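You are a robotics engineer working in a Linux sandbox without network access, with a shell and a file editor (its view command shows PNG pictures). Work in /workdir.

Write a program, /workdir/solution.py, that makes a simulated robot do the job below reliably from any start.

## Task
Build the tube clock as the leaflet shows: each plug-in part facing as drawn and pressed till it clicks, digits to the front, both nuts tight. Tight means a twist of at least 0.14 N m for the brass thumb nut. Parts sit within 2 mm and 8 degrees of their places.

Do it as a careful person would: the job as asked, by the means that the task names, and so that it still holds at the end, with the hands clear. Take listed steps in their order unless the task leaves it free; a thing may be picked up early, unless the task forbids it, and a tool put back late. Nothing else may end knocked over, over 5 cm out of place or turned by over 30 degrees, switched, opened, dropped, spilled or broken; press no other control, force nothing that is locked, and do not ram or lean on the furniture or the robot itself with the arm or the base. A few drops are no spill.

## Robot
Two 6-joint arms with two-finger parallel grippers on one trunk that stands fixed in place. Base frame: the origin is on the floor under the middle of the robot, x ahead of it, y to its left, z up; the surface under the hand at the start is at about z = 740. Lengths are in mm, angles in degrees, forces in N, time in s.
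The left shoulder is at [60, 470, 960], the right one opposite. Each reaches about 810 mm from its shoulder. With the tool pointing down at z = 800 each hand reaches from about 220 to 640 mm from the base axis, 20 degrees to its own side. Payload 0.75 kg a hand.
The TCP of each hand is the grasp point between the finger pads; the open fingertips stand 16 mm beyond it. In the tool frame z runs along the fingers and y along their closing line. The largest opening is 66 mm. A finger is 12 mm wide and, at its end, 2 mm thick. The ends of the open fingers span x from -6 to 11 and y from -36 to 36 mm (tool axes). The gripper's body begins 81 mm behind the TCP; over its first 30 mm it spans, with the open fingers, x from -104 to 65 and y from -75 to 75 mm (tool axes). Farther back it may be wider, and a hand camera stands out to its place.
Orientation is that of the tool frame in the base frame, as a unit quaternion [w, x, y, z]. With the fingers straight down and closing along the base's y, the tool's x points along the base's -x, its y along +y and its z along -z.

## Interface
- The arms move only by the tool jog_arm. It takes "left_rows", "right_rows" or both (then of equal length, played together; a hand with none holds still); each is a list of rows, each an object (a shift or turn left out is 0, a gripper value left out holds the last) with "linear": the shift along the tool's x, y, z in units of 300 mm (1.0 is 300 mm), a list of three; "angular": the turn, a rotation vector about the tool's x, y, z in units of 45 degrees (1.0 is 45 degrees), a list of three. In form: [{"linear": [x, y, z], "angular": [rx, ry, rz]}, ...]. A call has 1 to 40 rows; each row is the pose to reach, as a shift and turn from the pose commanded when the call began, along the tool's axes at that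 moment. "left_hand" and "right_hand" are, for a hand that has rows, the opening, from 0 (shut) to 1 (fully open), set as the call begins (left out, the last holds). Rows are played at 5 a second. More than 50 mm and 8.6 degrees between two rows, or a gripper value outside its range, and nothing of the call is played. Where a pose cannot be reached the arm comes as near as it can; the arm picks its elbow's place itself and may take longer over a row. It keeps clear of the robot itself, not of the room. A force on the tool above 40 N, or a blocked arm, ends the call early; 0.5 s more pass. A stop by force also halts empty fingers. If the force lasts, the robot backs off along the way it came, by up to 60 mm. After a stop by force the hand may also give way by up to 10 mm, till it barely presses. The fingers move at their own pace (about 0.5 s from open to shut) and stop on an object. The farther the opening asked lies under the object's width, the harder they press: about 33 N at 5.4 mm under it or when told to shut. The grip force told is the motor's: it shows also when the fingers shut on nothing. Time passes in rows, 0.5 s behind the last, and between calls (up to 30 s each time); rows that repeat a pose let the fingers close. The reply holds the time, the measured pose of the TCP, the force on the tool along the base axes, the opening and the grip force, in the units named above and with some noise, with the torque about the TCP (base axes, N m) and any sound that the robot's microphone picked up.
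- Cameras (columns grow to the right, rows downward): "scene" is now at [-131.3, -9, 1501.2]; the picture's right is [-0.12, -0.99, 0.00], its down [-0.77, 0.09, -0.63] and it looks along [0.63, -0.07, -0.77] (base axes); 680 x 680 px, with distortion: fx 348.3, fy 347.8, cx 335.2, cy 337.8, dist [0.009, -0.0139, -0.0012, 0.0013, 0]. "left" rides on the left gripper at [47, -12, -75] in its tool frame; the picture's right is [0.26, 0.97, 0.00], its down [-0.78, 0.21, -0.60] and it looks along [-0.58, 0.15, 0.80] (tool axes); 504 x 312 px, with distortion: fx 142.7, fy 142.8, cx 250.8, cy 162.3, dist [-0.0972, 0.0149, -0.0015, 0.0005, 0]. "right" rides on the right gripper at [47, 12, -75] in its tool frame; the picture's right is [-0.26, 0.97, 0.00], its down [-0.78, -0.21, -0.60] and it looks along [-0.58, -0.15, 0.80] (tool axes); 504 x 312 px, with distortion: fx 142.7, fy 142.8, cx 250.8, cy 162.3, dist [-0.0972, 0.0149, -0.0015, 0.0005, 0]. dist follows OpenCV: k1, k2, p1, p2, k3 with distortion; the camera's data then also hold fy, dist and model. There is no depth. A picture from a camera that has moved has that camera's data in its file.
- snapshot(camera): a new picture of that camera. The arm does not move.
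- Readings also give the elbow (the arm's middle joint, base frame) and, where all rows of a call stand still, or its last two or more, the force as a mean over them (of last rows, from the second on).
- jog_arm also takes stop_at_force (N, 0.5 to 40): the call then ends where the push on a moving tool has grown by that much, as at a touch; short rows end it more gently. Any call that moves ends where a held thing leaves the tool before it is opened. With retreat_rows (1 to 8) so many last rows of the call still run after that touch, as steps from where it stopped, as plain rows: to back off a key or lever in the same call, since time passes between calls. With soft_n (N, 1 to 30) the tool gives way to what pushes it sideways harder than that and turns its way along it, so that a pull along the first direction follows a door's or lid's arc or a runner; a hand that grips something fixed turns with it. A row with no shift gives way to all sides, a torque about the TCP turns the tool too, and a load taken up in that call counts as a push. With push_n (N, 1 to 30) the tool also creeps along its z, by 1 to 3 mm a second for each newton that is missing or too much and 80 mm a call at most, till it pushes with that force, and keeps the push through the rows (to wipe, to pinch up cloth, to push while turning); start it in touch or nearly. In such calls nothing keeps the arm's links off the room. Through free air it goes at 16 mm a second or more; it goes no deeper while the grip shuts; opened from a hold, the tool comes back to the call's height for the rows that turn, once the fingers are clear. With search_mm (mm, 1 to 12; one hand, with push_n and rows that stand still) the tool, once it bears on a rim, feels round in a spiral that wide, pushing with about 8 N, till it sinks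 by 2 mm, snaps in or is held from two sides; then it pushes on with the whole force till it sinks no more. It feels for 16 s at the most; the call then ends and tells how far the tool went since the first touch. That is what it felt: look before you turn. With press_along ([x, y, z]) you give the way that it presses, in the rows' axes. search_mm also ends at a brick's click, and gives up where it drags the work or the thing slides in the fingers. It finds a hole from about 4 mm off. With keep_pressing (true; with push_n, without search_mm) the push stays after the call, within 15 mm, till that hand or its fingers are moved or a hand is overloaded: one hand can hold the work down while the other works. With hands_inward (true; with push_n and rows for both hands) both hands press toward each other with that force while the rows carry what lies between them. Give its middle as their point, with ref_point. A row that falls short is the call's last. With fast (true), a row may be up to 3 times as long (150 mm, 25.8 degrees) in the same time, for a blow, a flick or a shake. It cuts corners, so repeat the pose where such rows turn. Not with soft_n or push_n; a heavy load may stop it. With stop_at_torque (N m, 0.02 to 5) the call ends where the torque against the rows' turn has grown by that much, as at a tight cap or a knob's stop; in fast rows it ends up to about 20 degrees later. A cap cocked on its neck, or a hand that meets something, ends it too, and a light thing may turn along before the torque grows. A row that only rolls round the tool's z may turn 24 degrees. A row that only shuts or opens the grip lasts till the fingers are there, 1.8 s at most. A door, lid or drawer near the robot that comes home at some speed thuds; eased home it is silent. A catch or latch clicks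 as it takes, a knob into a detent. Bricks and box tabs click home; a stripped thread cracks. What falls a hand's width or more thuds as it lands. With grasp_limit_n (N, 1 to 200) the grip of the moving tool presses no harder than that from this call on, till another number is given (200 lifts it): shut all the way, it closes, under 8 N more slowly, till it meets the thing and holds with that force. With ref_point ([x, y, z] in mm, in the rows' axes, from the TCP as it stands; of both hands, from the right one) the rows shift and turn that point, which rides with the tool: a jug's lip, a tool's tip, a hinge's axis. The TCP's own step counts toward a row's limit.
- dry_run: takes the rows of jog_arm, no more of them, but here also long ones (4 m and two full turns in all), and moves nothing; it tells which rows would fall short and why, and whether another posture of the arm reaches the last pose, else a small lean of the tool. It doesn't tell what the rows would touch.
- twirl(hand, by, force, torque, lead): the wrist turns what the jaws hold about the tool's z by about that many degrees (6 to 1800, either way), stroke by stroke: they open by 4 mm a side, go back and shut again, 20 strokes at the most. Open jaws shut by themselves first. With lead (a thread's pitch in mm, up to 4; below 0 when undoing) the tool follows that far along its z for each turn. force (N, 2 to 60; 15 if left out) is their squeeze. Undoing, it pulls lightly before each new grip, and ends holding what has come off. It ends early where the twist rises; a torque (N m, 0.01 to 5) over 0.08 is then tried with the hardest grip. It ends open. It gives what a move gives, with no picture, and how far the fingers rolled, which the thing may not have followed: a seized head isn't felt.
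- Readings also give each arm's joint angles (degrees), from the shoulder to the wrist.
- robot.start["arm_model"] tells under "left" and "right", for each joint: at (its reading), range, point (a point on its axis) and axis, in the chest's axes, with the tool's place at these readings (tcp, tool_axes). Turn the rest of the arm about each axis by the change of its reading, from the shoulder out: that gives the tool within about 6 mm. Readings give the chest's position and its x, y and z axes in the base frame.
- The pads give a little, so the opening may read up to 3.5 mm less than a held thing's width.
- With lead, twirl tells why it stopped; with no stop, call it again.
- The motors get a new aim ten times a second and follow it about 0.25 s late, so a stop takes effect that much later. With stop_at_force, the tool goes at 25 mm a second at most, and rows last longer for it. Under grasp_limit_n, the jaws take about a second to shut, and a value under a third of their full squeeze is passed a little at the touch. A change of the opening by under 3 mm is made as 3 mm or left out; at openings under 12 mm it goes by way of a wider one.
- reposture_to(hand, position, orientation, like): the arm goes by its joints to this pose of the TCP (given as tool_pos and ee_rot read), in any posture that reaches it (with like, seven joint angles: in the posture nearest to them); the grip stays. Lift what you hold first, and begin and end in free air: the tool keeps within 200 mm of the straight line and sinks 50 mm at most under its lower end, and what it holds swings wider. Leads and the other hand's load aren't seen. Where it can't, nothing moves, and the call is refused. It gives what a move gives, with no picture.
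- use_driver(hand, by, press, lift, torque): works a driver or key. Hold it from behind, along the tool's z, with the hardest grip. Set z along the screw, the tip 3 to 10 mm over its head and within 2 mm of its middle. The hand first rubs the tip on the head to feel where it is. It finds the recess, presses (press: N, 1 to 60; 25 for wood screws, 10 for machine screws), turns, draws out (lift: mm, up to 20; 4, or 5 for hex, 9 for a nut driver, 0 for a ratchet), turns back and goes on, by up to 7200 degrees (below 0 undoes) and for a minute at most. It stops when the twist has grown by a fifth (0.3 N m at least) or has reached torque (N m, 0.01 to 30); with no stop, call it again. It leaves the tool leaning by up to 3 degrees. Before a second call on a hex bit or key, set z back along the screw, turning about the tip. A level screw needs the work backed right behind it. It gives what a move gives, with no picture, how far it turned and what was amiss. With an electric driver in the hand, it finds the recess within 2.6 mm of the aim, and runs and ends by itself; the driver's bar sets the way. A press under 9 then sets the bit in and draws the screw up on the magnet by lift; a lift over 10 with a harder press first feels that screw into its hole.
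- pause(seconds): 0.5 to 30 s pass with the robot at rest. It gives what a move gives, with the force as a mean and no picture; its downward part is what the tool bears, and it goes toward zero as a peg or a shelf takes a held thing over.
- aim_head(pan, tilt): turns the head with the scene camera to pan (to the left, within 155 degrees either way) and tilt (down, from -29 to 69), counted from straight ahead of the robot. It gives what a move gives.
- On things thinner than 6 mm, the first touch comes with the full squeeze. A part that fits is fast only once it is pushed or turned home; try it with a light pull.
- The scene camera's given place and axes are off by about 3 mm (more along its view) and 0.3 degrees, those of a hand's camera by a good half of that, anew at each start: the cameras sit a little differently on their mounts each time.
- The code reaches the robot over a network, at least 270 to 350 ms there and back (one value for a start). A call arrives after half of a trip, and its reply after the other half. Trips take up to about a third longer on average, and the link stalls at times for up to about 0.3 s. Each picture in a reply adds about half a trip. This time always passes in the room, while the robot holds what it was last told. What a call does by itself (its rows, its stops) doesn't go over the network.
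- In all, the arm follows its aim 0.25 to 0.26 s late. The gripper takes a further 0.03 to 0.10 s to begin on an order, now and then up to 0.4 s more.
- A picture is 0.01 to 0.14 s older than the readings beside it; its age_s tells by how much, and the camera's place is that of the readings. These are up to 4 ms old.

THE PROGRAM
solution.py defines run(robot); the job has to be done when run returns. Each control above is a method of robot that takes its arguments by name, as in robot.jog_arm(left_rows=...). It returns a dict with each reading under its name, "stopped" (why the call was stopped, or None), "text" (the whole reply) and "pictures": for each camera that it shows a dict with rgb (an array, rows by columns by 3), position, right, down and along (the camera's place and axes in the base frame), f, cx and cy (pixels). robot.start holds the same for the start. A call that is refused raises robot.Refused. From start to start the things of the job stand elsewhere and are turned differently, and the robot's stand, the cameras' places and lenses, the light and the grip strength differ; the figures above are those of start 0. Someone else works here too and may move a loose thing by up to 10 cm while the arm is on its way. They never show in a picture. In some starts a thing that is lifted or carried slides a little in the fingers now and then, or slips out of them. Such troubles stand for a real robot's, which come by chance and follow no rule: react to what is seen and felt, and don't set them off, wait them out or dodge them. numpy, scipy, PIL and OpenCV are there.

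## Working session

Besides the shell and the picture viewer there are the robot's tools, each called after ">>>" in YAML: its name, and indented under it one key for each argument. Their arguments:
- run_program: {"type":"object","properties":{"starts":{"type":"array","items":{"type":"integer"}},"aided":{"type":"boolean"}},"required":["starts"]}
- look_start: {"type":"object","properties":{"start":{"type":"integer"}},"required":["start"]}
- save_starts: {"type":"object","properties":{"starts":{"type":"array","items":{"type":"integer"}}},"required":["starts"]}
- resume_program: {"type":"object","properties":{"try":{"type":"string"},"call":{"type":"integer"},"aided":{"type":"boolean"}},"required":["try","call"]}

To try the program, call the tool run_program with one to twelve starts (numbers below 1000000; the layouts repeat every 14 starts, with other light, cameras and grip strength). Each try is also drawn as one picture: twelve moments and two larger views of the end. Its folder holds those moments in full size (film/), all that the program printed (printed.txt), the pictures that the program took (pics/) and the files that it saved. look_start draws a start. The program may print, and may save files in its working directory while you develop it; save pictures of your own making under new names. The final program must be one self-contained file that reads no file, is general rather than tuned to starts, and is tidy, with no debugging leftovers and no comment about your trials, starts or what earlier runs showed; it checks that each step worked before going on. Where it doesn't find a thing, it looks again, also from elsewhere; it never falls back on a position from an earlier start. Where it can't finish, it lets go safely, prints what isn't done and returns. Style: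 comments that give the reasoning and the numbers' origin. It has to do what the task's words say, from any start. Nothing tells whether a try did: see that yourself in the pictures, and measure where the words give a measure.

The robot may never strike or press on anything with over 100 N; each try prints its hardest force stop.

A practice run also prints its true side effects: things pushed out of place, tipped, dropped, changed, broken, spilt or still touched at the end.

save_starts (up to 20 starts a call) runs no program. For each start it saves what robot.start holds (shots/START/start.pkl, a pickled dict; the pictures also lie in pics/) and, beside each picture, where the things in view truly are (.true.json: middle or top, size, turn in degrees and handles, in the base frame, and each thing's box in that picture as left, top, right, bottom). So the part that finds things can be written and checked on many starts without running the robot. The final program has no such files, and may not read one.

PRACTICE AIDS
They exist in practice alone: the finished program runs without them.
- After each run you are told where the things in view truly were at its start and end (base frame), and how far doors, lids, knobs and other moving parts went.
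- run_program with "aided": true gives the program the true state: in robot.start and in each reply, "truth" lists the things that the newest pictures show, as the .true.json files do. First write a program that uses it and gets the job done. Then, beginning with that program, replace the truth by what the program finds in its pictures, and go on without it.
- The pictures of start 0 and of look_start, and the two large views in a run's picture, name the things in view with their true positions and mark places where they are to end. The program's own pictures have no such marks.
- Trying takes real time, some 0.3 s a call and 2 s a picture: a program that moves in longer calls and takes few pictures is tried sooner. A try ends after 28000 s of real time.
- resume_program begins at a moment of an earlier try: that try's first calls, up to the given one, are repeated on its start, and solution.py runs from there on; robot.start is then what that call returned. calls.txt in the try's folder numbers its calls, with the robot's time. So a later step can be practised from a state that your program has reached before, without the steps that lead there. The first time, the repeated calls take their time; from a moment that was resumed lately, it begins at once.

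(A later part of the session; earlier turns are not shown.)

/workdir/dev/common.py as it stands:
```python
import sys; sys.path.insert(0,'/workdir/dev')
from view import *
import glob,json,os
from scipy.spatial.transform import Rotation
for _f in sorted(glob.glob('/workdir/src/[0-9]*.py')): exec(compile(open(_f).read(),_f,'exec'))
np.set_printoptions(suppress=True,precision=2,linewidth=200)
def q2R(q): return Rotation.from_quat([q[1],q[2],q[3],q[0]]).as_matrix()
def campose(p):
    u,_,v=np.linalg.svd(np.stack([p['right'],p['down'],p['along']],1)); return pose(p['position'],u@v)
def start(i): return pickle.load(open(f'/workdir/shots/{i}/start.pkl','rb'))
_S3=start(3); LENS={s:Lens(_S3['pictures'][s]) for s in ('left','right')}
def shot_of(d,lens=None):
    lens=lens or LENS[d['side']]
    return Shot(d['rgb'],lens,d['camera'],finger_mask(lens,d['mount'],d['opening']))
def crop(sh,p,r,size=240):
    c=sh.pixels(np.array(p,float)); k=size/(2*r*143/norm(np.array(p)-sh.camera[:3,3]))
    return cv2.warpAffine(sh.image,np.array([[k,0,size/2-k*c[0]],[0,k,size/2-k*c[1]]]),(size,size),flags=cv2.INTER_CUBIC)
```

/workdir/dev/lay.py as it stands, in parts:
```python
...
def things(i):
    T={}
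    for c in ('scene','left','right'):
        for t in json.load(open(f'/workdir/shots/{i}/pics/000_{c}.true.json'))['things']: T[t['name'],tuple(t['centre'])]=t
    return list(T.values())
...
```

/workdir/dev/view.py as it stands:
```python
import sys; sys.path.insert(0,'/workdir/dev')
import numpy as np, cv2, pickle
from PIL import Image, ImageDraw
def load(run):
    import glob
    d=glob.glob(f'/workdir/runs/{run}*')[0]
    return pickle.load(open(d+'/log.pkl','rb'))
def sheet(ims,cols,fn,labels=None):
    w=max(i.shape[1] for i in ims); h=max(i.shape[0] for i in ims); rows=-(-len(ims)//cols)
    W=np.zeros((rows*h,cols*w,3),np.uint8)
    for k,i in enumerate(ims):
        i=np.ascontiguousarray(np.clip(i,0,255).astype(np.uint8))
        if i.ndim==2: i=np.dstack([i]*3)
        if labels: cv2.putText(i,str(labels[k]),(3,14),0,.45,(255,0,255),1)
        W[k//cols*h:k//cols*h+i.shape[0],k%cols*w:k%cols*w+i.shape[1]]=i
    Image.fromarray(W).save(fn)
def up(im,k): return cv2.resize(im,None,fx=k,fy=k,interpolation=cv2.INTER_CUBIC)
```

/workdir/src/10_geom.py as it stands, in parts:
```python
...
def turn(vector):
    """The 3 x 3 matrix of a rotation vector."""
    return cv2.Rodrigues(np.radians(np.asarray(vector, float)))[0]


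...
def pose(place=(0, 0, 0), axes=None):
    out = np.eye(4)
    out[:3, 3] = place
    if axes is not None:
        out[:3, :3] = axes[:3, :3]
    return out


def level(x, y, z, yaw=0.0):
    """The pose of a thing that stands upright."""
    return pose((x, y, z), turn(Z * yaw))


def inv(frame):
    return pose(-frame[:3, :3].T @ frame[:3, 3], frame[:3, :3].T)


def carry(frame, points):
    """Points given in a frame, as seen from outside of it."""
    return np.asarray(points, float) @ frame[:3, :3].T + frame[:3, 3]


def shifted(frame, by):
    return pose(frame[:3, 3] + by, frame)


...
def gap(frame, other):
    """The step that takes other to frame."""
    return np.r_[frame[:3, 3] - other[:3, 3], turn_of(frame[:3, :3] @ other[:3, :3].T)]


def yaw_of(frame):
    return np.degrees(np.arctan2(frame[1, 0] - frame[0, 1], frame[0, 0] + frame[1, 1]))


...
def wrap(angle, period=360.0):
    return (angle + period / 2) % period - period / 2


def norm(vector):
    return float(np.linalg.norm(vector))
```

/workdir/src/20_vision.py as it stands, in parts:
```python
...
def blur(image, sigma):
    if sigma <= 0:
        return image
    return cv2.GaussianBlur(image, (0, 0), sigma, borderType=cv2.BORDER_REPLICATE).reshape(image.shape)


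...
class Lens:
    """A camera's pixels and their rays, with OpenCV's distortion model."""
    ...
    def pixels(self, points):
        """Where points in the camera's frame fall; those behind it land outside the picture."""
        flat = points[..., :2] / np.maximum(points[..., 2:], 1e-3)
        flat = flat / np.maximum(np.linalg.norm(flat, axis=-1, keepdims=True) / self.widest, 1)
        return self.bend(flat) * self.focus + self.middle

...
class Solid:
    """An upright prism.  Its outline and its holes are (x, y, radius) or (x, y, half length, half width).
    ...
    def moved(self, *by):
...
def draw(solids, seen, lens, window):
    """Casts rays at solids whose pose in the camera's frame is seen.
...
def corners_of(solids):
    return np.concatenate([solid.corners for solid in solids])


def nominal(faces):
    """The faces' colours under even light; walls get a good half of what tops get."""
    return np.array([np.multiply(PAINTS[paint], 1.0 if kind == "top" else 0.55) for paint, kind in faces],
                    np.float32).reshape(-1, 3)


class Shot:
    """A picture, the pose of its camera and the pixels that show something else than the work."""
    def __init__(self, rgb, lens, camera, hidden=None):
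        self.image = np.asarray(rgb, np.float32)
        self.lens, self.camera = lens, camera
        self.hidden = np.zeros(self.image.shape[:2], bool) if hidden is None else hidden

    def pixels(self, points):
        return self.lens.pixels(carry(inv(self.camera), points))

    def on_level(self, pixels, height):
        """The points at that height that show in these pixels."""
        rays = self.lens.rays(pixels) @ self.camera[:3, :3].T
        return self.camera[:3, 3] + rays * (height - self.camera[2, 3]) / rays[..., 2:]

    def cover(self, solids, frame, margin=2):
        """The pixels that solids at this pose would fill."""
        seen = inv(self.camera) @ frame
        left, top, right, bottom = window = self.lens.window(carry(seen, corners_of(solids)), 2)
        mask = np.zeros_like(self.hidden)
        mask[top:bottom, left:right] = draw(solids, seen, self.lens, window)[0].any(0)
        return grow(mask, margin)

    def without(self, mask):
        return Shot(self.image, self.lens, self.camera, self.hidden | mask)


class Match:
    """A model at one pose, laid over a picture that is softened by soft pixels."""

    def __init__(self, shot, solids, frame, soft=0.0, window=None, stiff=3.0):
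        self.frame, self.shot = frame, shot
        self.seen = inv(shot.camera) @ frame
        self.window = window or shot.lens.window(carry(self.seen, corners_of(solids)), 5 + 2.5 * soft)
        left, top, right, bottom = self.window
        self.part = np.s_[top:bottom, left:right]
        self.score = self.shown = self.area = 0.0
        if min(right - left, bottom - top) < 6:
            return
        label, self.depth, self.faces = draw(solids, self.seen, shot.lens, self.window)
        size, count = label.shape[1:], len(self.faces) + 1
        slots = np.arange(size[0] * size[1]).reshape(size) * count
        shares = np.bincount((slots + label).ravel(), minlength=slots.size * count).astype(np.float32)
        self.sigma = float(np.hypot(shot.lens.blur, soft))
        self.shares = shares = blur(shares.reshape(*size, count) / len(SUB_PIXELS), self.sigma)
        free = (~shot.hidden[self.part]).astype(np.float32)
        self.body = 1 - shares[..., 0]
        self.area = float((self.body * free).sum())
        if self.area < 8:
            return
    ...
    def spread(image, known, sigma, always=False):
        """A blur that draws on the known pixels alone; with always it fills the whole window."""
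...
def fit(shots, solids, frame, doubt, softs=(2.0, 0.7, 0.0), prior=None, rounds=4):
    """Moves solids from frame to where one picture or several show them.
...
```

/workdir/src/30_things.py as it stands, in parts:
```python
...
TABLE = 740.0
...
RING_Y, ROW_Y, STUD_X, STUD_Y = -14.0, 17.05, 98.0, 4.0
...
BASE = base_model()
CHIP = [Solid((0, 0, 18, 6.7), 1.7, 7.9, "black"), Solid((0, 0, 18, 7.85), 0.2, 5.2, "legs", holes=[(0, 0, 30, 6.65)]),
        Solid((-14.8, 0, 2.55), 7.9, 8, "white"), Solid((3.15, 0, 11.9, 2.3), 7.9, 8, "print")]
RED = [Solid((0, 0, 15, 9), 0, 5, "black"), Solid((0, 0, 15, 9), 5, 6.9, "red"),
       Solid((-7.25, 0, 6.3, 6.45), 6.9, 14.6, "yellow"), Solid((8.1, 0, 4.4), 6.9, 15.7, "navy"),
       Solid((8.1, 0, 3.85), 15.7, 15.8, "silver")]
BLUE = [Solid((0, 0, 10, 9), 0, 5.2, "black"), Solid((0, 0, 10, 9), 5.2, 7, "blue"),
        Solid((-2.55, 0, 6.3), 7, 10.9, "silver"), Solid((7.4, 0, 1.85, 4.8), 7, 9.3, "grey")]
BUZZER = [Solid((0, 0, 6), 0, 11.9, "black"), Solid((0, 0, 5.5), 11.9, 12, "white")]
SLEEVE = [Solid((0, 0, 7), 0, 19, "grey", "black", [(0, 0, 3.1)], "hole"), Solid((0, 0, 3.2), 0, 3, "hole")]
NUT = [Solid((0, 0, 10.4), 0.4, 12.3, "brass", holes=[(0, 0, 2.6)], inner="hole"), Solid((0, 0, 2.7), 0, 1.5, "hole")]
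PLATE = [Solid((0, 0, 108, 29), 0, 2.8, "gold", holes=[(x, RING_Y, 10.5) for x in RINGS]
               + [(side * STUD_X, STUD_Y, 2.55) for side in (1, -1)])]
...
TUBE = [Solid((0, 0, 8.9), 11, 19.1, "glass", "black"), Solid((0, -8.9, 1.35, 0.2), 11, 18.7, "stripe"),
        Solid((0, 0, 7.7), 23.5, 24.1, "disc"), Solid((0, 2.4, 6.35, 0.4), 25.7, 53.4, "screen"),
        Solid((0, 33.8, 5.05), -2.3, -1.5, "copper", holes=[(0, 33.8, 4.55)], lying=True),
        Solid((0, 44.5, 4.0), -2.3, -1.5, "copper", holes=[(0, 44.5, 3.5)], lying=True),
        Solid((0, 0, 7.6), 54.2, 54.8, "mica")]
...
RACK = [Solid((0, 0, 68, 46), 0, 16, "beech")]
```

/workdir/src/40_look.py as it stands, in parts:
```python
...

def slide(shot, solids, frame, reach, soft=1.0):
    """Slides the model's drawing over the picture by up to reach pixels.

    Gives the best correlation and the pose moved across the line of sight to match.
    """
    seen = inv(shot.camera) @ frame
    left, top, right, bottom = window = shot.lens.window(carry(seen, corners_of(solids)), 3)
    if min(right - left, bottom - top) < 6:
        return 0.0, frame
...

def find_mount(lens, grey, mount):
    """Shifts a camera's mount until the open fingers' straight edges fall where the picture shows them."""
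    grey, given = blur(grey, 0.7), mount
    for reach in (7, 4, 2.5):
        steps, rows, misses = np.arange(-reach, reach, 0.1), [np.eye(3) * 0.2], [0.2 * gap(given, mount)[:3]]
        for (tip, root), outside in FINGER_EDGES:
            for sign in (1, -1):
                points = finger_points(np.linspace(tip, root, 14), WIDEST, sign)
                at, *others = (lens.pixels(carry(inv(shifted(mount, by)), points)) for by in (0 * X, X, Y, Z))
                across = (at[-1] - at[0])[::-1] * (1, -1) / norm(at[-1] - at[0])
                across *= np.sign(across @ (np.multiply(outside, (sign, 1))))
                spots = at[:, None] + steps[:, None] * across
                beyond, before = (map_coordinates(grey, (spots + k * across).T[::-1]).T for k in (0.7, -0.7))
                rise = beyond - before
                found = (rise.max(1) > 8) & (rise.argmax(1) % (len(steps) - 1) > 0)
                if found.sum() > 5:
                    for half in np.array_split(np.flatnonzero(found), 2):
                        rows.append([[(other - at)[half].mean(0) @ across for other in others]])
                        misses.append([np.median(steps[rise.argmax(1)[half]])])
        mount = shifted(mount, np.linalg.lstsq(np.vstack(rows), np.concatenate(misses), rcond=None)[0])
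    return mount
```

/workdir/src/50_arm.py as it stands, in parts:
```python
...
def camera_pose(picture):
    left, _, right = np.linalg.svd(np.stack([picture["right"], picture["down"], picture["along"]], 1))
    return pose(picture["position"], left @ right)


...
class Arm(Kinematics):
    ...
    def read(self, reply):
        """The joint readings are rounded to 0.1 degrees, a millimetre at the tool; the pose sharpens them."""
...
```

View /workdir/v/a.png

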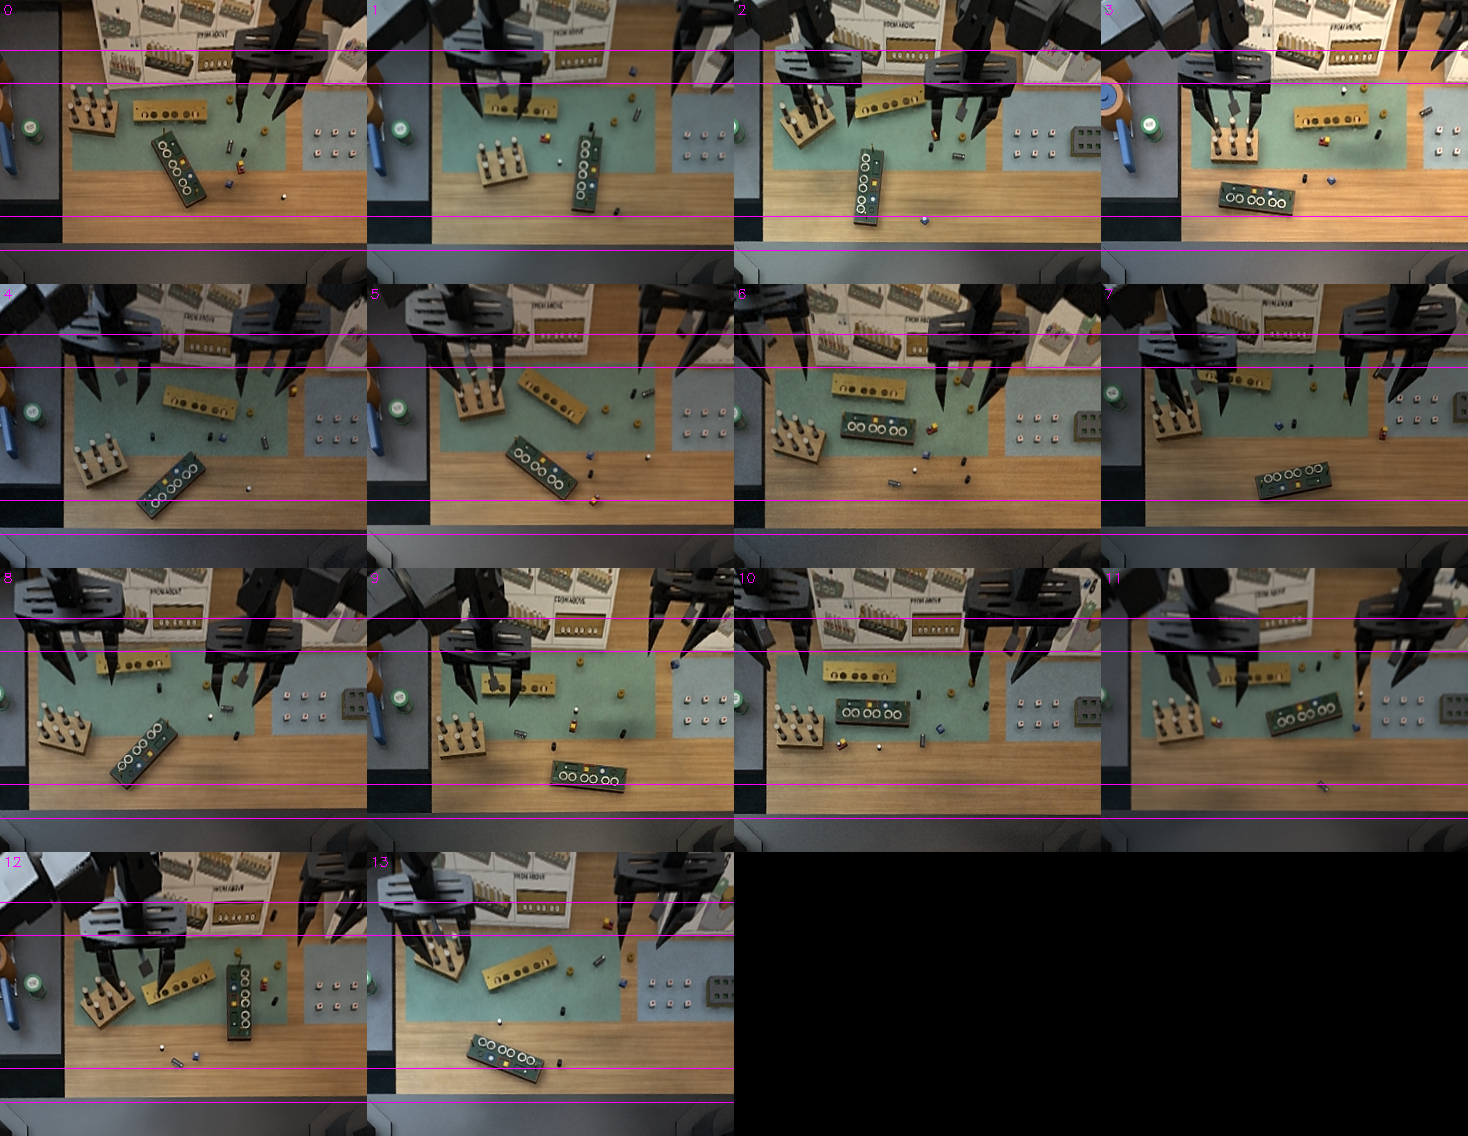

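```bash
cd /workdir/dev; export OMP_NUM_THREADS=1 OPENBLAS_NUM_THREADS=1; python - <<'E'
p='/workdir/src/40_look.py'; s=open(p).read()
a=s.index('def slide('); b=s.index('def find_mount')
s=s[:a]+'''def stencil(shot, solids, frame, soft):
    """The model as this picture would show it under even light: its window, its cover and its colours."""
    seen = inv(shot.camera) @ frame
    left, top, right, bottom = window = shot.lens.window(carry(seen, corners_of(solids)), 3)
    if min(right - left, bottom - top) < 6:
        return window, np.zeros((1, 1), np.float32), None
    label, _, faces = draw(solids, seen, shot.lens, window)
    colours = np.vstack([np.zeros((1, 3), np.float32), nominal(faces)])[label].mean(0)
    return window, (label > 0).mean(0, dtype=np.float32), blur(colours, np.hypot(soft, shot.lens.blur))


def sums(image, window, reach, weights):
    """The sum of the picture times the weights, for each shift of the window by up to reach pixels."""
    left, top, right, bottom = window
    height, width = image.shape[:2]
    part = cv2.copyMakeBorder(image[max(top - reach, 0):bottom + reach, max(left - reach, 0):right + reach],
                              max(reach - top, 0), max(bottom + reach - height, 0),
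                              max(reach - left, 0), max(right + reach - width, 0), cv2.BORDER_CONSTANT)
    return cv2.matchTemplate(part, weights.astype(np.float32), cv2.TM_CCORR)


def best_shift(shot, frame, window, body, scores):
    """The best score, and the pose moved on its own level to where that was."""
    row, column = np.subtract(np.unravel_index(scores.argmax(), scores.shape), len(scores) // 2)
    rows, columns = np.nonzero(body)
    middle = np.array([window[0] + columns.mean(), window[1] + rows.mean()])
    before, after = shot.on_level([middle, middle + (column, row)], frame[2, 3] + 8)
    return float(scores.max()), shifted(frame, after - before)


def slide(shot, solids, frame, reach, soft=1.0):
    """Finds a large thing by the pattern within its outline, up to reach pixels from frame."""
    window, body, colours = stencil(shot, solids, frame, soft)
    if body.sum() < 8:
        return 0.0, frame
    drawn = colours + (1 - blur(body, np.hypot(soft, shot.lens.blur)))[..., None] * shot.usual_colour(window)
    drawn = (drawn - Match.spread(drawn, body, 4 + soft)) * body[..., None]
    image, energy = shot.detail(soft)
    scale = np.sqrt((sums(energy, window, reach, body) + 20 * body.sum()) * (drawn ** 2).sum() + 1e-6)
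    return best_shift(shot, frame, window, body, sums(image, window, reach, drawn) / scale)


def spot(shot, solids, frame, reach, soft=0.6):
    """Finds a small thing by how it stands out from the table, up to reach pixels from frame.

    The score is the share of the contrast there that the model explains in its own colours.
    """
    window, body, colours = stencil(shot, solids, frame, soft)
    if body.sum() < 4:
        return 0.0, frame
    body = blur(body, np.hypot(soft, shot.lens.blur))
    near = np.minimum(4 * blur(body, 1.0), 1)
    free, ground, contrast = shot.contrast(np.sqrt(body.sum()), soft)

    def total(image, weights):
        return sums(image, window, reach, weights)

    # With the picture as ground * (1 - body) + gain * colours, all terms of the squared error are sums.
    energy = total((contrast ** 2).sum(-1), near)
    bare = energy + 2 * total((contrast * ground).sum(-1), body) + total((ground ** 2).sum(-1), body ** 2)
    overlap = total(contrast, colours) + total(ground, colours * body[..., None])
    own = total(free, (colours ** 2).sum(-1)) + 1e-3
    light = total(ground.mean(-1), near) / (total(free, near) + 1e-3) / TABLE_GREY
    gain = np.clip(overlap / own, 0.7 * light, 1.4 * light)
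    error = bare - 2 * gain * overlap + gain ** 2 * own
    return best_shift(shot, frame, window, body > 0.1, (energy - error) / (energy + 40 * near.sum()))


def search(shot, kind, middle, span, count=4):
    """The best poses (score, pose) of a kind of thing within span of middle, at any turn."""
    reach = int(0.09 * shot.lens.focus[0])
    tiles = np.mgrid[reach:shot.lens.width:2 * reach, reach:shot.lens.height:2 * reach].reshape(2, -1).T
    found = []
    for tile, place in zip(tiles, shot.on_level(tiles, TABLE + kind.rest)):
        ahead = carry(inv(shot.camera), place)[2]
        if ahead > 0 and (np.abs(place - middle)[:2] < np.add(span, 0.1 * ahead)).all():
            found += [(slide if kind.large else spot)(shot, kind.solids, level(*place, yaw), reach + 1)
                      for yaw in kind.turns]
    best = []
    for score, frame in sorted(found, key=lambda entry: -entry[0]):
        if (np.abs(frame[:3, 3] - middle)[:2] < span).all() and all(norm(gap(frame, other)[:2]) > 14 for _, other in best):
            best.append((score, frame))
    return best[:count]


'''+s[b:]
open(p,'w').write(s)
p='/workdir/src/20_vision.py'; s=open(p).read()
s=s.replace('''        self.hidden = np.zeros(self.image.shape[:2], bool) if hidden is None else hidden
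''','''        self.hidden = np.zeros(self.image.shape[:2], bool) if hidden is None else hidden
        self.kept = {}
''')
s=s.replace('''        return Shot(self.image, self.lens, self.camera, self.hidden | mask)
''','''        return Shot(self.image, self.lens, self.camera, self.hidden | mask)

    def usual_colour(self, window):
        left, top, right, bottom = window
        return np.median(self.image[top:bottom:2, left:right:2].reshape(-1, 3), 0)

    def detail(self, soft):
        """The picture without its slow changes, and the square of that."""
        if soft not in self.kept:
            free = (~self.hidden).astype(np.float32)
            image = Match.spread(self.image, free, soft + 0.1)
            image = (image - Match.spread(image, free, 4 + soft)) * free[..., None]
            self.kept[soft] = image, (image ** 2).sum(-1)
        return self.kept[soft]

    def contrast(self, size, soft):
        """The free pixels, the table with things of that size wiped off it, and what was wiped off."""
        width = 2 * int(1.6 * 2 ** np.ceil(np.log2(max(size, 8)))) + 1
        if (width, soft) not in self.kept:
            free = (~self.hidden).astype(np.float32)
            filled = np.where(self.hidden[..., None], Match.spread(self.image, free, width / 6, True), self.image)
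            ground = cv2.medianBlur(np.clip(filled, 0, 255).astype(np.uint8), width) * free[..., None]
            self.kept[width, soft] = free, ground, Match.spread(self.image, free, soft) * free[..., None] - ground
        return self.kept[width, soft]
''')
open(p,'w').write(s)
E
cat >> ../src/30_things.py <<'E'
TABLE_GREY = 130.0
HOLES = [(x, y) for y in (-26, 26) for x in (-46, 0, 46)]
FULL_RACK = RACK + [solid.moved(x, y, 5) for x, y in HOLES
                    for solid in (TUBE[0], Solid((0, 0, 5), 24, 54, "screen"), TUBE[-1])]


class Kind:
    def __init__(self, name, solids, size, step, period=360, rest=0.0):
        self.name, self.solids, self.size, self.period, self.rest = name, solids, size, period, rest
        self.turns = np.arange(0, period, step) if period else [0.0]
        self.large = size[0] > 30


KINDS = {kind.name: kind for kind in (
    Kind("base", BASE, (110, 35, 24), 8), Kind("plate", PLATE, (108, 29, 3), 8, rest=12.0),
    Kind("rack", FULL_RACK, (68, 46, 17), 10, 180), Kind("chip", CHIP, (18, 8, 8), 18), Kind("red module", RED, (15, 9, 16), 20),
    Kind("blue module", BLUE, (10, 9, 11), 30), Kind("buzzer", BUZZER, (6, 6, 12), 0, 0),
    Kind("sleeve", SLEEVE, (7, 7, 19), 0, 0), Kind("nut", NUT, (10.5, 10.5, 13), 0, 0))}
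E
cat > det.py <<'E'
from common import *
from lay import things
NAMES={'base':'clock base','plate':'gold cover plate','rack':'tube rack','chip':'controller chip','red module':'red power module','blue module':'blue timer module','buzzer':'round buzzer','sleeve':'black sleeve','nut':'brass thumb nut'}
def one(sh,T,tag):
    t0=time.time(); out=[]
    for k,kind in KINDS.items():
        c=search(sh,kind,np.array([510,-40,0]),(280,480),4); tr=[t for t in T if t['name']==NAMES[k]]; txt=[]
        for s,F in c[:(2 if kind.large else 3 if kind.period else 4)]:
            t=min(tr,key=lambda t:norm(F[:2,3]-t['centre'][:2])) if tr else None; d=norm(F[:2,3]-t['centre'][:2]) if t else 999
            if kind.large:
                m=fit(sh,kind.solids,F,(20,20,1,.1,.1,10),(2,1,0)); F=m.frame; d=norm(F[:2,3]-t['centre'][:2]) if t else 999
            txt.append((f"{s:.2f}"+(f"/{m.score:.2f}" if kind.large else ''))+(f"*{d:.0f}"+(f",{wrap(yaw_of(F)-t['yaw'],kind.period):.0f}" if kind.period else '') if d<16 else ''))
        if kind.large and c:
            m=fit(sh,kind.solids,c[0][1],(20,20,1,.1,.1,10),(2,1,0)); sh=sh.without(sh.cover(kind.solids,m.frame,1))
        out.append(k[:4]+' '+' '.join(txt))
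    print(tag,'|'.join(out),round(time.time()-t0),flush=True)
if __name__=='__main__':
    for i in map(int,sys.argv[1:]):
        p=start(i)['pictures']['scene']; one(Shot(p['rgb'],Lens(p),camera_pose(p)),things(i),i)
E
(python det.py 0 1 2 3 4 5 6 > o1.txt &  python det.py 7 8 9 10 11 12 13 > o2.txt; wait); cat o1.txt o2.txt
```

```text
Still running in the background as job /tmp/bash_jobs.1000/158caa9b5d3a (pid 4014).
```

```bash
cd /workdir/dev; cat o1.txt o2.txt; kill -- -$(cat /tmp/bash_jobs.1000/158caa9b5d3a/pid)
```

```text
0 base 0.78/0.73*5,1 0.58/0.16|plat 0.61/0.58 0.60/0.59|rack 0.76/0.71 0.56/0.30|chip 0.84 0.84 0.82|red  0.82 0.78*4,7 0.76|blue 0.90*5,-10 0.75 0.74|buzz 0.86*2 0.79 0.75 0.73|slee 0.93*4 0.82 0.81*3 0.80|nut 0.95*4 0.84*8 0.79 0.76 121
1 base 0.75/0.85*5,0 0.62/0.58|plat 0.55/0.81 0.54/0.77|rack 0.86/0.79 0.71/0.51|chip 0.91*6,4 0.88 0.83|red  0.85*6,-2 0.82 0.81|blue 0.86*5,-67 0.78 0.78|buzz 0.94*7 0.83 0.81 0.80|slee 0.97*7 0.97*9 0.81 0.80|nut 0.95*7 0.76 0.76 0.69 112
2 base 0.58/0.13 0.53/0.73*8,0|plat 0.59/0.75 0.57/0.71|rack 0.65/0.60*8,-1 0.62/0.32|chip 0.86*5,9 0.85 0.84|red  0.76 0.72 0.70|blue 0.89*6,12 0.79 0.77|buzz 0.77 0.76 0.75 0.70|slee 0.93*5 0.81 0.80 0.80|nut 0.94*5 0.66 0.66 0.62 131
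3 base 0.75/0.74*5,0 0.58/0.10|plat 0.58/0.32 0.55/0.71|rack 0.86/0.63*7,-0 0.67/0.41|chip 0.88*10,-8 0.86 0.85|red  0.89 0.87 0.87|blue 0.95*7,-6 0.88 0.88|buzz 0.96 0.89 0.82 0.81|slee 0.92*5 0.89 0.88*11 0.86|nut 0.94*11 0.82 0.81 0.78 126
7 base 0.66/0.17 0.66/0.66*10,-0|plat 0.57/0.64 0.53/0.26|rack 0.75/0.62*12,0 0.53/0.48|chip 0.87 0.85 0.83|red  0.81*10,9 0.79 0.77|blue 0.88*11,-9 0.79 0.76|buzz 0.73 0.70 0.69 0.69|slee 0.94*10 0.92*11 0.86 0.81|nut 0.93*11 0.73 0.69 0.68 138
8 base 0.61/0.72*7,1 0.60/0.16|plat 0.56/0.66 0.55/0.65|rack 0.80/0.74*7,0 0.68/0.34|chip 0.92*12,-10 0.84 0.82|red  0.82 0.79 0.78|blue 0.83 0.80 0.77|buzz 0.84 0.84 0.76 0.72|slee 0.92*13 0.92*13 0.82 0.81|nut 0.78*14 0.70 0.69 0.68 129
9 base 0.81/0.73*2,1 0.59/0.11|plat 0.57/0.41 0.57/0.72|rack 0.69/0.71 0.64/0.31|chip 0.87*3,-2 0.83 0.82|red  0.86 0.83 0.81|blue 0.86*5,-14 0.82 0.79|buzz 0.82*3 0.80 0.77 0.76|slee 0.95*5 0.92*1 0.82 0.81|nut 0.94*4 0.91*3 0.77 0.75 139
10 base 0.65/0.74*6,0 0.64/0.17|plat 0.53/0.61 0.51/0.67|rack 0.85/0.72 0.60/0.30|chip 0.85*6,3 0.83 0.83|red  0.80 0.80 0.79|blue 0.86*9,-4 0.82 0.79|buzz 0.86*7 0.79 0.76 0.72|slee 0.92*7 0.92*10 0.85 0.79|nut 0.95*9 0.74 0.74 0.70 106
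```

```bash
cd /workdir/dev; export OMP_NUM_THREADS=1 OPENBLAS_NUM_THREADS=1; python - <<'E'
p='/workdir/src/40_look.py'; s=open(p).read()
a=s.index('def search('); b=s.index('def find_mount')
s=s[:a]+'''def from_above(shot, middle, span, grain):
    """A part of the table as a camera in the same place would show it looking straight down, grain mm to the pixel."""
    eye, corner = shot.camera[:3, 3], middle[:2] + span
    size = np.ceil(2 * np.asarray(span) / grain).astype(int)
    lens = Lens({"rgb": np.empty(size), "f": (eye[2] - TABLE) / grain,
                 "cx": (corner[1] - eye[1]) / grain, "cy": (corner[0] - eye[0]) / grain})
    camera = pose(eye, np.array([-Y, -X, -Z]).T)
    at = shot.pixels(carry(camera, np.dstack([lens.flat, np.ones(size)]))).astype(np.float32)
    hidden = cv2.remap(shot.hidden.astype(np.uint8), at, None, cv2.INTER_NEAREST, borderValue=1) > 0
    return Shot(cv2.remap(blur(shot.image, 0.7), at, None, cv2.INTER_LINEAR), lens, camera, hidden)


def specks(shot, middle, span, count=45):
    """Places on the table within span of middle where something small stands out, the plainest first."""
    size = 18 * shot.lens.focus[0] / norm(middle - shot.camera[:3, 3])
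    strength = blur(np.linalg.norm(shot.contrast(size, 0.6)[2], axis=-1), size / 4)
    rows, columns = np.nonzero((strength == cv2.dilate(strength, np.ones((5, 5)))) & (strength > 7))
    order = np.argsort(-strength[rows, columns])
    places = shot.on_level(np.c_[columns, rows][order], TABLE + 6) - Z * 6
    ahead = carry(inv(shot.camera), places)[:, 2] > 0
    return places[ahead & (np.abs(places - middle)[:, :2] < span).all(1)][:count]


def search(shot, kind, middle, span, count=4):
    """The likeliest poses of a kind of thing within span (x and y) of middle, at any turn, as (score, pose)."""
    found = []
    if kind.large:
        # Tall things lean away from the camera, so the model is drawn anew for each 320 mm of the table's width.
        above = from_above(shot, middle, np.add(span, 120), 5.0)
        strips = int(span[1] / 160) + 1
        for y in middle[1] + span[1] * ((2 * np.arange(strips) + 1) / strips - 1):
            reach = np.array([span[0], span[1] / strips]) // 5 + 1
            found += [spot(above, kind.sketch, level(middle[0], y, TABLE + kind.rest, yaw), reach) for yaw in kind.turns]
    else:
        for place in specks(shot, middle, span):
            reach = 10 * shot.lens.focus[0] / norm(place - shot.camera[:3, 3])
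            found += [spot(shot, kind.sketch, level(*place, yaw), reach) for yaw in kind.turns]
    best = []
    for score, frame in sorted(found, key=lambda entry: -entry[0]):
        if all(norm(gap(frame, other)[:2]) > 14 or (kind.large and abs(gap(frame, other)[5]) > 90) for _, other in best):
            best.append((score, frame))
    return best[:count]


'''+s[b:]
s=s.replace('''    """The sum of the picture times the weights, for each shift of the window by up to reach pixels."""
    left, top, right, bottom = window
    height, width = image.shape[:2]
    part = cv2.copyMakeBorder(image[max(top - reach, 0):bottom + reach, max(left - reach, 0):right + reach],
                              max(reach - top, 0), max(bottom + reach - height, 0),
                              max(reach - left, 0), max(right + reach - width, 0), cv2.BORDER_CONSTANT)
''','''    """The sum of the picture times the weights, for each shift of the window by up to reach rows and columns."""
    rows, columns = np.broadcast_to(np.ceil(reach).astype(int), 2)
    left, top, right, bottom = np.add(window, (-columns, -rows, columns, rows))
    height, width = image.shape[:2]
    part = cv2.copyMakeBorder(image[max(top, 0):bottom, max(left, 0):right], max(-top, 0), max(bottom - height, 0),
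                              max(-left, 0), max(right - width, 0), cv2.BORDER_CONSTANT)
''')
s=s.replace("np.unravel_index(scores.argmax(), scores.shape), len(scores) // 2)","np.unravel_index(scores.argmax(), scores.shape), np.floor_divide(scores.shape, 2))")
s=s.replace("corners_of(solids)), 3)\n    if min(right - left, bottom - top) < 6:\n        return window","corners_of(solids)), 5)\n    if min(right - left, bottom - top) < 6:\n        return window")
s=s.replace("near = np.minimum(4 * blur(body, 1.0), 1)","near = np.minimum(8 * blur(body, 2.0), 1)")
open(p,'w').write(s)
p='/workdir/src/30_things.py'; s=open(p).read()
s=s.replace("rest=0.0):\n","rest=0.0, sketch=None):\n        self.sketch = sketch or solids\n")
s=s.replace('Kind("base", BASE, (110, 35, 24), 8)','Kind("base", BASE, (110, 35, 24), 8, sketch=BASE[:3] + BASE[3:27:4] + BASE[31:34])')
open(p,'w').write(s)
E
sed -i 's/for s,F in c\[:(2 if kind.large else 3 if kind.period else 4)\]/for s,F in c[:3]/' det.py
(timeout 250 python det.py 0 1 2 3 4 5 6 > o1.txt &  timeout 250 python det.py 7 8 9 10 11 12 13 > o2.txt; wait); cat o1.txt o2.txt
```

```text
0 base 0.79/0.73*5,1 0.72/0.79 0.72/0.80|plat 0.64/0.72 0.63/0.74 0.60/0.78|rack 0.52/0.71 0.47/0.04 0.46/0.04|chip 0.79*4,-5 0.68 0.67|red  0.70*2,7 0.63 0.62|blue 0.80*3,-10 0.64 0.64|buzz 0.79*4 0.61 0.56|slee 0.90*5 0.68*5 0.67|nut 0.92*5 0.62 0.61 122
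1 base 0.74/0.89 0.74/0.91 0.74/0.85*5,0|plat 0.59/0.81 0.57/0.81 0.55/0.80|rack 0.63/0.80 0.45/0.50 0.43/0.69|chip 0.73 0.68 0.65|red  0.86*7,-2 0.72 0.64|blue 0.69 0.66 0.64|buzz 0.83*8 0.53 0.51|slee 0.93*6 0.84*6 0.68|nut 0.76 0.60 0.59 121
7 base 0.78/0.66*10,-0 0.69/0.10 0.68/0.11|plat 0.56/0.53 0.55/0.63 0.53/0.70|rack 0.39/0.30 0.38/0.25 0.37/0.36|chip 0.77 0.74 0.71|red  0.74*11,9 0.73 0.67|blue 0.83*8,-9 0.70 0.68|buzz 0.59 0.59 0.52|slee 0.94*10 0.90*11 0.77|nut 0.88*12 0.66 0.65 122
8 base 0.78/0.72*7,1 0.71/0.51 0.71/0.52|plat 0.56/0.75 0.53/0.77 0.52/0.78|rack 0.51/0.74*7,0 0.50/0.22 0.49/0.24|chip 0.79 0.71 0.71|red  0.65 0.62 0.60|blue 0.72 0.63 0.62|buzz 0.84 0.56 0.55|slee 0.95*12 0.94*12 0.67|nut 0.67 0.65 0.57 123
```

```bash
cd /workdir/dev; export OMP_NUM_THREADS=1 OPENBLAS_NUM_THREADS=1; ps aux --sort=-%cpu | head -5; cat > prof.py <<'E'
from det import *
import cProfile,pstats
p=start(0)['pictures']['scene']; sh=Shot(p['rgb'],Lens(p),camera_pose(p)); mid=np.array([510,-40,0])
pr=cProfile.Profile(); pr.enable()
for k in ('plate','nut'):
    t0=time.time(); c=search(sh,KINDS[k],mid,(280,480),4); print(k,time.time()-t0,[(round(s,2),F[:3,3].round(),round(yaw_of(F))) for s,F in c])
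pr.disable(); pstats.Stats(pr).sort_stats('tottime').print_stats(6)
a=from_above(sh,mid,(400,600),5.); f,g,c=a.contrast(25,.6); sheet([up(a.image,2),up(g,2),up(c+128,2)],3,'/workdir/v/a.png')
E
timeout 200 python prof.py | cut -c1-200
```

```text
USER       PID %CPU %MEM    VSZ   RSS TTY      STAT START   TIME COMMAND
root         1  0.3  0.3  65596 13228 ?        S<Ll 15:03   0:34 /process_api --firecracker-init --addr 0.0.0.0:2024 --max-ws-buffer-size 32768 --block-local-connections --log-vsock-port 5002 --control-vsock-port 5001 --listen-vsock-port 2024 --tcp-readiness-only --auth-required
root        43  0.0  0.0      0     0 ?        SN   15:03   0:01 [khugepaged]
plate 3.728134870529175 [(0.64, array([252., 187., 752.]), -88), (0.63, array([252.,  46., 752.]), 88), (0.62, array([247., -67., 752.]), 88), (0.61, array([ 247., -131.,  752.]), -88)]
nut 2.808439016342163 [(0.62, array([ 490., -228.,  740.]), 0), (0.61, array([ 666., -301.,  740.]), 0), (0.58, array([738., 103., 740.]), 0), (0.56, array([ 768., -104.,  740.]), 0)]
         865841 function calls (865817 primitive calls) in 6.539 seconds

   Ordered by: internal time
   List reduced from 218 to 6 due to restriction <6>

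   ncalls  tottime  percall  cumtime  percall filename:lineno(function)
    30222    2.199    0.000    2.199    0.000 {method 'reduce' of 'numpy.ufunc' objects}
     1800    1.561    0.001    1.561    0.001 {matchTemplate}
      686    0.327    0.000    0.327    0.000 {GaussianBlur}
      225    0.281    0.001    5.372    0.024 /workdir/src/40_look.py:64(spot)
     6447    0.183    0.000    0.661    0.000 /workdir/src/10_geom.py:21(turn_of)
     6171    0.166    0.000    0.221    0.000 /workdir/src/20_vision.py:42(bend)
```

View /workdir/v/a.png

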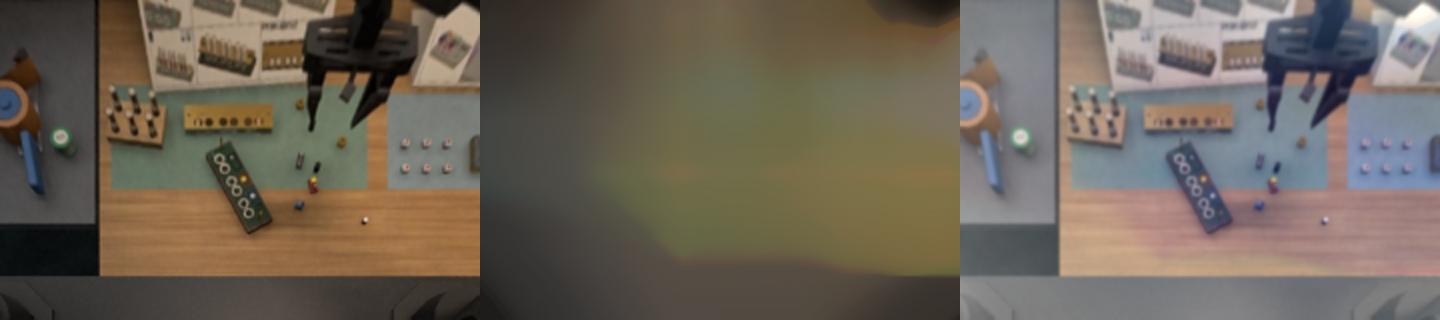

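```bash
cd /workdir/dev; export OMP_NUM_THREADS=1 OPENBLAS_NUM_THREADS=1; python - <<'E'
from det import *
for i in (0,1,3,5,9,10,12,13):
    p=start(i)['pictures']['scene']; sh=Shot(p['rgb'],Lens(p),camera_pose(p)); T=things(i); o=[]
    for k,paint in (('base','board'),('base','ring'),('plate','gold'),('rack','beech'),('nut','brass')):
        for t in [t for t in T if t['name']==NAMES[k]][:1]:
            F=level(*t['centre'][:2],740+KINDS[k].rest,t['yaw']); m=fit(sh,KINDS[k].solids,F,(8,8,1,.1,.1,2),(2,1,0))
            o.append(f"{paint} {m.colours[m.faces.index((paint,'top'))].round()}")
    px=lambda x,y: np.median(sh.image[tuple(np.round(sh.pixels(np.array([(x+a,y+b,740.) for a in range(-20,21,5) for b in range(-99,99,9)]))).astype(int).T[::-1])],0)
    print(i,*o,'wood',px(260,-300),'mat',px(500,-150))
E
```

```text
0 board [39. 48. 32.] ring [273. 253. 230.] gold [148. 111.  55.] brass [127.  95.  40.] wood [146. 105.  66.] mat [103. 114.  95.]
1 board [40. 57. 46.] ring [263. 263. 254.] gold [110.  96.  54.] brass [109.  92.  45.] wood [133. 109.  76.] mat [ 93. 117. 106.]
3 board [60. 76. 63.] ring [335. 328. 311.] gold [206. 155.  76.] beech [217. 175. 125.] brass [173. 136.  61.] wood [225. 170. 112.] mat [139.  159.  135.5]
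5 board [41. 52. 40.] ring [267. 257. 240.] gold [123.  93.  46.] brass [113.  86.  38.] wood [142. 108.  71.] mat [ 92. 106.  91.]
9 board [49. 62. 45.] ring [314. 310. 284.] gold [129. 109.  61.] brass [127. 101.  42.] wood [157.  121.5  77. ] mat [109. 130. 108.]
10 board [37. 53. 42.] ring [278. 273. 257.] gold [155. 132.  74.] brass [108.  86.  39.] wood [131. 101.  67.] mat [101. 121. 105.]
12 board [31. 42. 29.] ring [249. 236. 221.] gold [135. 109.  59.] brass [116.  90.  40.] wood [152. 117.  78.] mat [ 93. 106.  91.]
13 board [61. 81. 74.] ring [315. 316. 312.] gold [157. 134.  76.] brass [114.  95.  47.] wood [144. 117.  84.] mat [103.  128.  120.5]
```

```bash
cd /workdir/dev; export OMP_NUM_THREADS=1 OPENBLAS_NUM_THREADS=1; python - <<'E'
p='/workdir/src/40_look.py'; s=open(p).read()
s=s.replace('''    free, ground, contrast = shot.contrast(np.sqrt(body.sum()), soft)
''','''    free, ground, contrast, products = shot.contrast(np.sqrt(body.sum()), soft)
''')
s=s.replace('''    energy = total((contrast ** 2).sum(-1), near)
    bare = energy + 2 * total((contrast * ground).sum(-1), body) + total((ground ** 2).sum(-1), body ** 2)
''','''    energy = total(products[0], near)
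    bare = energy + 2 * total(products[1], body) + total(products[2], body ** 2)
''')
s=s.replace("light = total(ground.mean(-1), near) / (total(free, near) + 1e-3) / TABLE_GREY","light = total(ground, np.dstack([near / 3] * 3)) / (total(free, near) + 1e-3) / TABLE_GREY")
s=s.replace("np.add(span, 120), 5.0)","np.add(span, 120), 3.5)").replace("// 5 + 1","/ 3.5")
s=s.replace("found += [spot(above, kind.sketch, level(middle[0], y, TABLE + kind.rest, yaw), reach) for yaw in kind.turns]","found += [slide(above, kind.sketch, level(middle[0], y, TABLE + kind.rest, yaw), reach) for yaw in kind.turns]")
s=s.replace("if all(norm(gap(frame, other)[:2]) > 14 or (kind.large and abs(gap(frame, other)[5]) > 90) for _, other in best):","if len(best) < count and all(norm(frame[:2, 3] - other[:2, 3]) > max(14, kind.size[1])\n                                     or (kind.large and frame[:2, 0] @ other[:2, 0] < 0) for _, other in best):").replace("return best[:count]","return best")
open(p,'w').write(s)
p='/workdir/src/20_vision.py'; s=open(p).read()
s=s.replace('''            self.kept[width, soft] = free, ground, Match.spread(self.image, free, soft) * free[..., None] - ground
''','''            rest = Match.spread(self.image, free, soft) * free[..., None] - ground
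            self.kept[width, soft] = free, ground, rest, [(a * b).sum(-1) for a, b in (
                (rest, rest), (rest, ground), (ground, ground))]
''').replace("and what was wiped off.","what was wiped off, and their products.")
open(p,'w').write(s)
p='/workdir/src/30_things.py'; s=open(p).read()
s=s.replace("TABLE_GREY = 130.0","TABLE_GREY = 145.0").replace("8, rest=12.0)","8, rest=12.0, sketch=PLATE + [Solid((0, RING_Y, 90, 12), -1, 0, \"grey\")])").replace('(110, 35, 24), 8,','(110, 35, 24), 6,').replace('(108, 29, 3), 8,','(108, 29, 3), 6,')
open(p,'w').write(s)
E
sed -i 's/fit(sh,kind.solids,/fit(sh,kind.sketch if k=="plate" else kind.solids,/g' det.py
(timeout 280 python det.py 0 1 2 3 4 5 6 > o1.txt &  timeout 280 python det.py 7 8 9 10 11 12 13 > o2.txt; wait); cat o1.txt o2.txt
```

```text
0 base 0.71/0.73*5,1 0.45/0.23 0.42/0.59|plat 0.53/0.51*4,-0 0.53/0.31 0.51/0.02|rack 0.81/0.71 0.61/0.34 0.48/0.11|chip 0.79*4,-5 0.69 0.68|red  0.70*2,7 0.65 0.64|blue 0.80*3,-10 0.68 0.68|buzz 0.79*4 0.63 0.58|slee 0.90*5 0.68*5 0.67|nut 0.92*5 0.67 0.64 21
1 base 0.70/0.84*5,0 0.50/0.63 0.45/0.09|plat 0.53/0.04 0.51/0.00 0.47/-0.05|rack 0.88/0.80 0.46/0.45 0.40/0.05|chip 0.88 0.84*6,4 0.73|red  0.86*7,-2 0.76 0.75|blue 0.85*6,-7 0.78 0.76|buzz 0.83*8 0.72 0.60|slee 0.96*6 0.93*6 0.69|nut 0.90*8 0.85*8 0.81 23
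2 base 0.63/0.73*8,0 0.48/0.14 0.44/0.16|plat 0.57/0.07 0.50/0.26 0.49/0.46*5,-0|rack 0.67/0.60*8,-1 0.59/0.32 0.42/0.12|chip 0.85*6,9 0.69 0.66|red  0.63 0.59 0.58|blue 0.89*7,12 0.70 0.68|buzz 0.64 0.61 0.59|slee 0.92*6 0.69 0.68|nut 0.91*5 0.63 0.62 23
3 base 0.57/0.73*5,0 0.46/0.39 0.40/0.16|plat 0.56/0.00 0.53/0.20 0.52/-0.26|rack 0.90/0.64*7,-0 0.39/0.08 0.39/0.22|chip 0.84*9,-8 0.72 0.70|red  0.84*11,-2 0.69 0.67|blue 0.89*6,-6 0.73 0.66|buzz 0.71 0.67 0.63|slee 0.89*9 0.88*8 0.71|nut 0.74 0.65 0.60 23
4 base 0.78/0.83*1,-0 0.49/0.64 0.44/0.35|plat 0.55/0.54*4,-1 0.50/0.10 0.48/0.31|rack 0.79/0.79*2,-0 0.61/0.34 0.49/0.13|chip 0.73 0.70 0.69|red  0.67 0.62 0.60|blue 0.80 0.73 0.61|buzz 0.86*2 0.64 0.61|slee 0.94*2 0.90*3 0.67|nut 0.66 0.63 0.60 22
5 base 0.74/0.85*9,-0 0.49/0.15 0.46/0.41|plat 0.52/0.02 0.52/0.53*10,0 0.51/0.12|rack 0.70/0.61 0.49/0.36 0.45/0.14|chip 0.83*13,-1 0.76 0.75|red  0.76*10,1 0.72 0.68|blue 0.81*11,-8 0.71 0.69|buzz 0.84*11 0.74 0.59|slee 0.94*15 0.92*10 0.69|nut 0.88*15 0.86*13 0.78 24
6 base 0.77/0.85*2,-0 0.41/0.64 0.40/0.12|plat 0.58/0.60*6,0 0.51/0.09 0.49/0.44|rack 0.86/0.78 0.52/0.34 0.43/0.09|chip 0.83*6,-5 0.73 0.69|red  0.88*3,4 0.72 0.67|blue 0.85*2,13 0.68 0.67|buzz 0.88*4 0.61 0.58|slee 0.95*4 0.93*3 0.65|nut 0.86*5 0.78 0.77 24
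7 base 0.70/0.66*10,-0 0.48/0.16 0.43/0.19|plat 0.55/0.03 0.54/0.27 0.49/0.31|rack 0.75/0.62*12,0 0.50/0.38 0.43/0.17|chip 0.77 0.75 0.71|red  0.74 0.74*11,9 0.68|blue 0.83*8,-9 0.75 0.72|buzz 0.61 0.60 0.57|slee 0.94*10 0.91*11 0.77|nut 0.88*12 0.71 0.70 20
8 base 0.66/0.72*7,1 0.47/0.18 0.39/0.49|plat 0.53/0.14 0.48/0.28 0.48/0.12|rack 0.79/0.74*7,0 0.56/0.34 0.45/0.13|chip 0.89*11,-10 0.79 0.71|red  0.68 0.66 0.64|blue 0.77 0.74 0.68|buzz 0.84 0.62 0.60|slee 0.95*12 0.94*12 0.68|nut 0.72 0.71 0.61 23
9 base 0.71/0.73*2,1 0.46/0.64 0.42/0.57|plat 0.54/0.10 0.50/0.10 0.50/0.26|rack 0.81/0.71 0.61/0.31 0.40/0.18|chip 0.77 0.67 0.65|red  0.77*4,-5 0.71 0.70|blue 0.76*8,-14 0.70 0.65|buzz 0.84*3 0.62 0.61|slee 0.94*3 0.92*2 0.71|nut 0.90*5 0.89*3 0.75 22
10 base 0.77/0.75*7,0 0.43/0.22 0.37/0.35|plat 0.60/0.55*9,-0 0.51/0.11 0.47/0.04|rack 0.88/0.72 0.43/0.18 0.42/0.16|chip 0.73 0.73 0.68|red  0.73*8,-4 0.66 0.64|blue 0.84*8,-4 0.71 0.70|buzz 0.81*9 0.61 0.56|slee 0.91*9 0.89*11 0.68|nut 0.90*7 0.72 0.66 22
11 base 0.73/0.89*5,0 0.44/0.20 0.42/0.35|plat 0.52/0.09 0.46/0.04 0.45/-0.03|rack 0.86/0.83 0.63/0.37 0.41/-0.02|chip 0.79 0.77 0.76|red  0.73*5,-7 0.72 0.66|blue 0.84*3,13 0.76 0.73|buzz 0.68 0.64 0.63|slee 0.91*5 0.85 0.84*4|nut 0.82*6 0.80*4 0.71 24
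12 base 0.66/0.66*3,1 0.47/0.58 0.43/0.18|plat 0.52/0.11 0.50/0.23 0.50/0.03|rack 0.75/0.64 0.68/0.39 0.45/0.28|chip 0.80*6,-2 0.75 0.66|red  0.76 0.61 0.59|blue 0.86*3,11 0.70 0.64|buzz 0.77*4 0.64 0.59|slee 0.91*2 0.88*6 0.64|nut 0.70 0.68 0.56 23
13 base 0.60/0.80*5,-0 0.46/0.17 0.44/0.19|plat 0.55/0.05 0.52/0.60*5,-0 0.48/0.03|rack 0.50/0.61 0.43/0.17 0.42/0.17|chip 0.95 0.93 0.89|red  0.87 0.84 0.84|blue 0.84*8,-5 0.84 0.82|buzz 0.90*6 0.88 0.86|slee 0.96*7 0.95*4 0.88|nut 0.91*9 0.75 0.74 23
```

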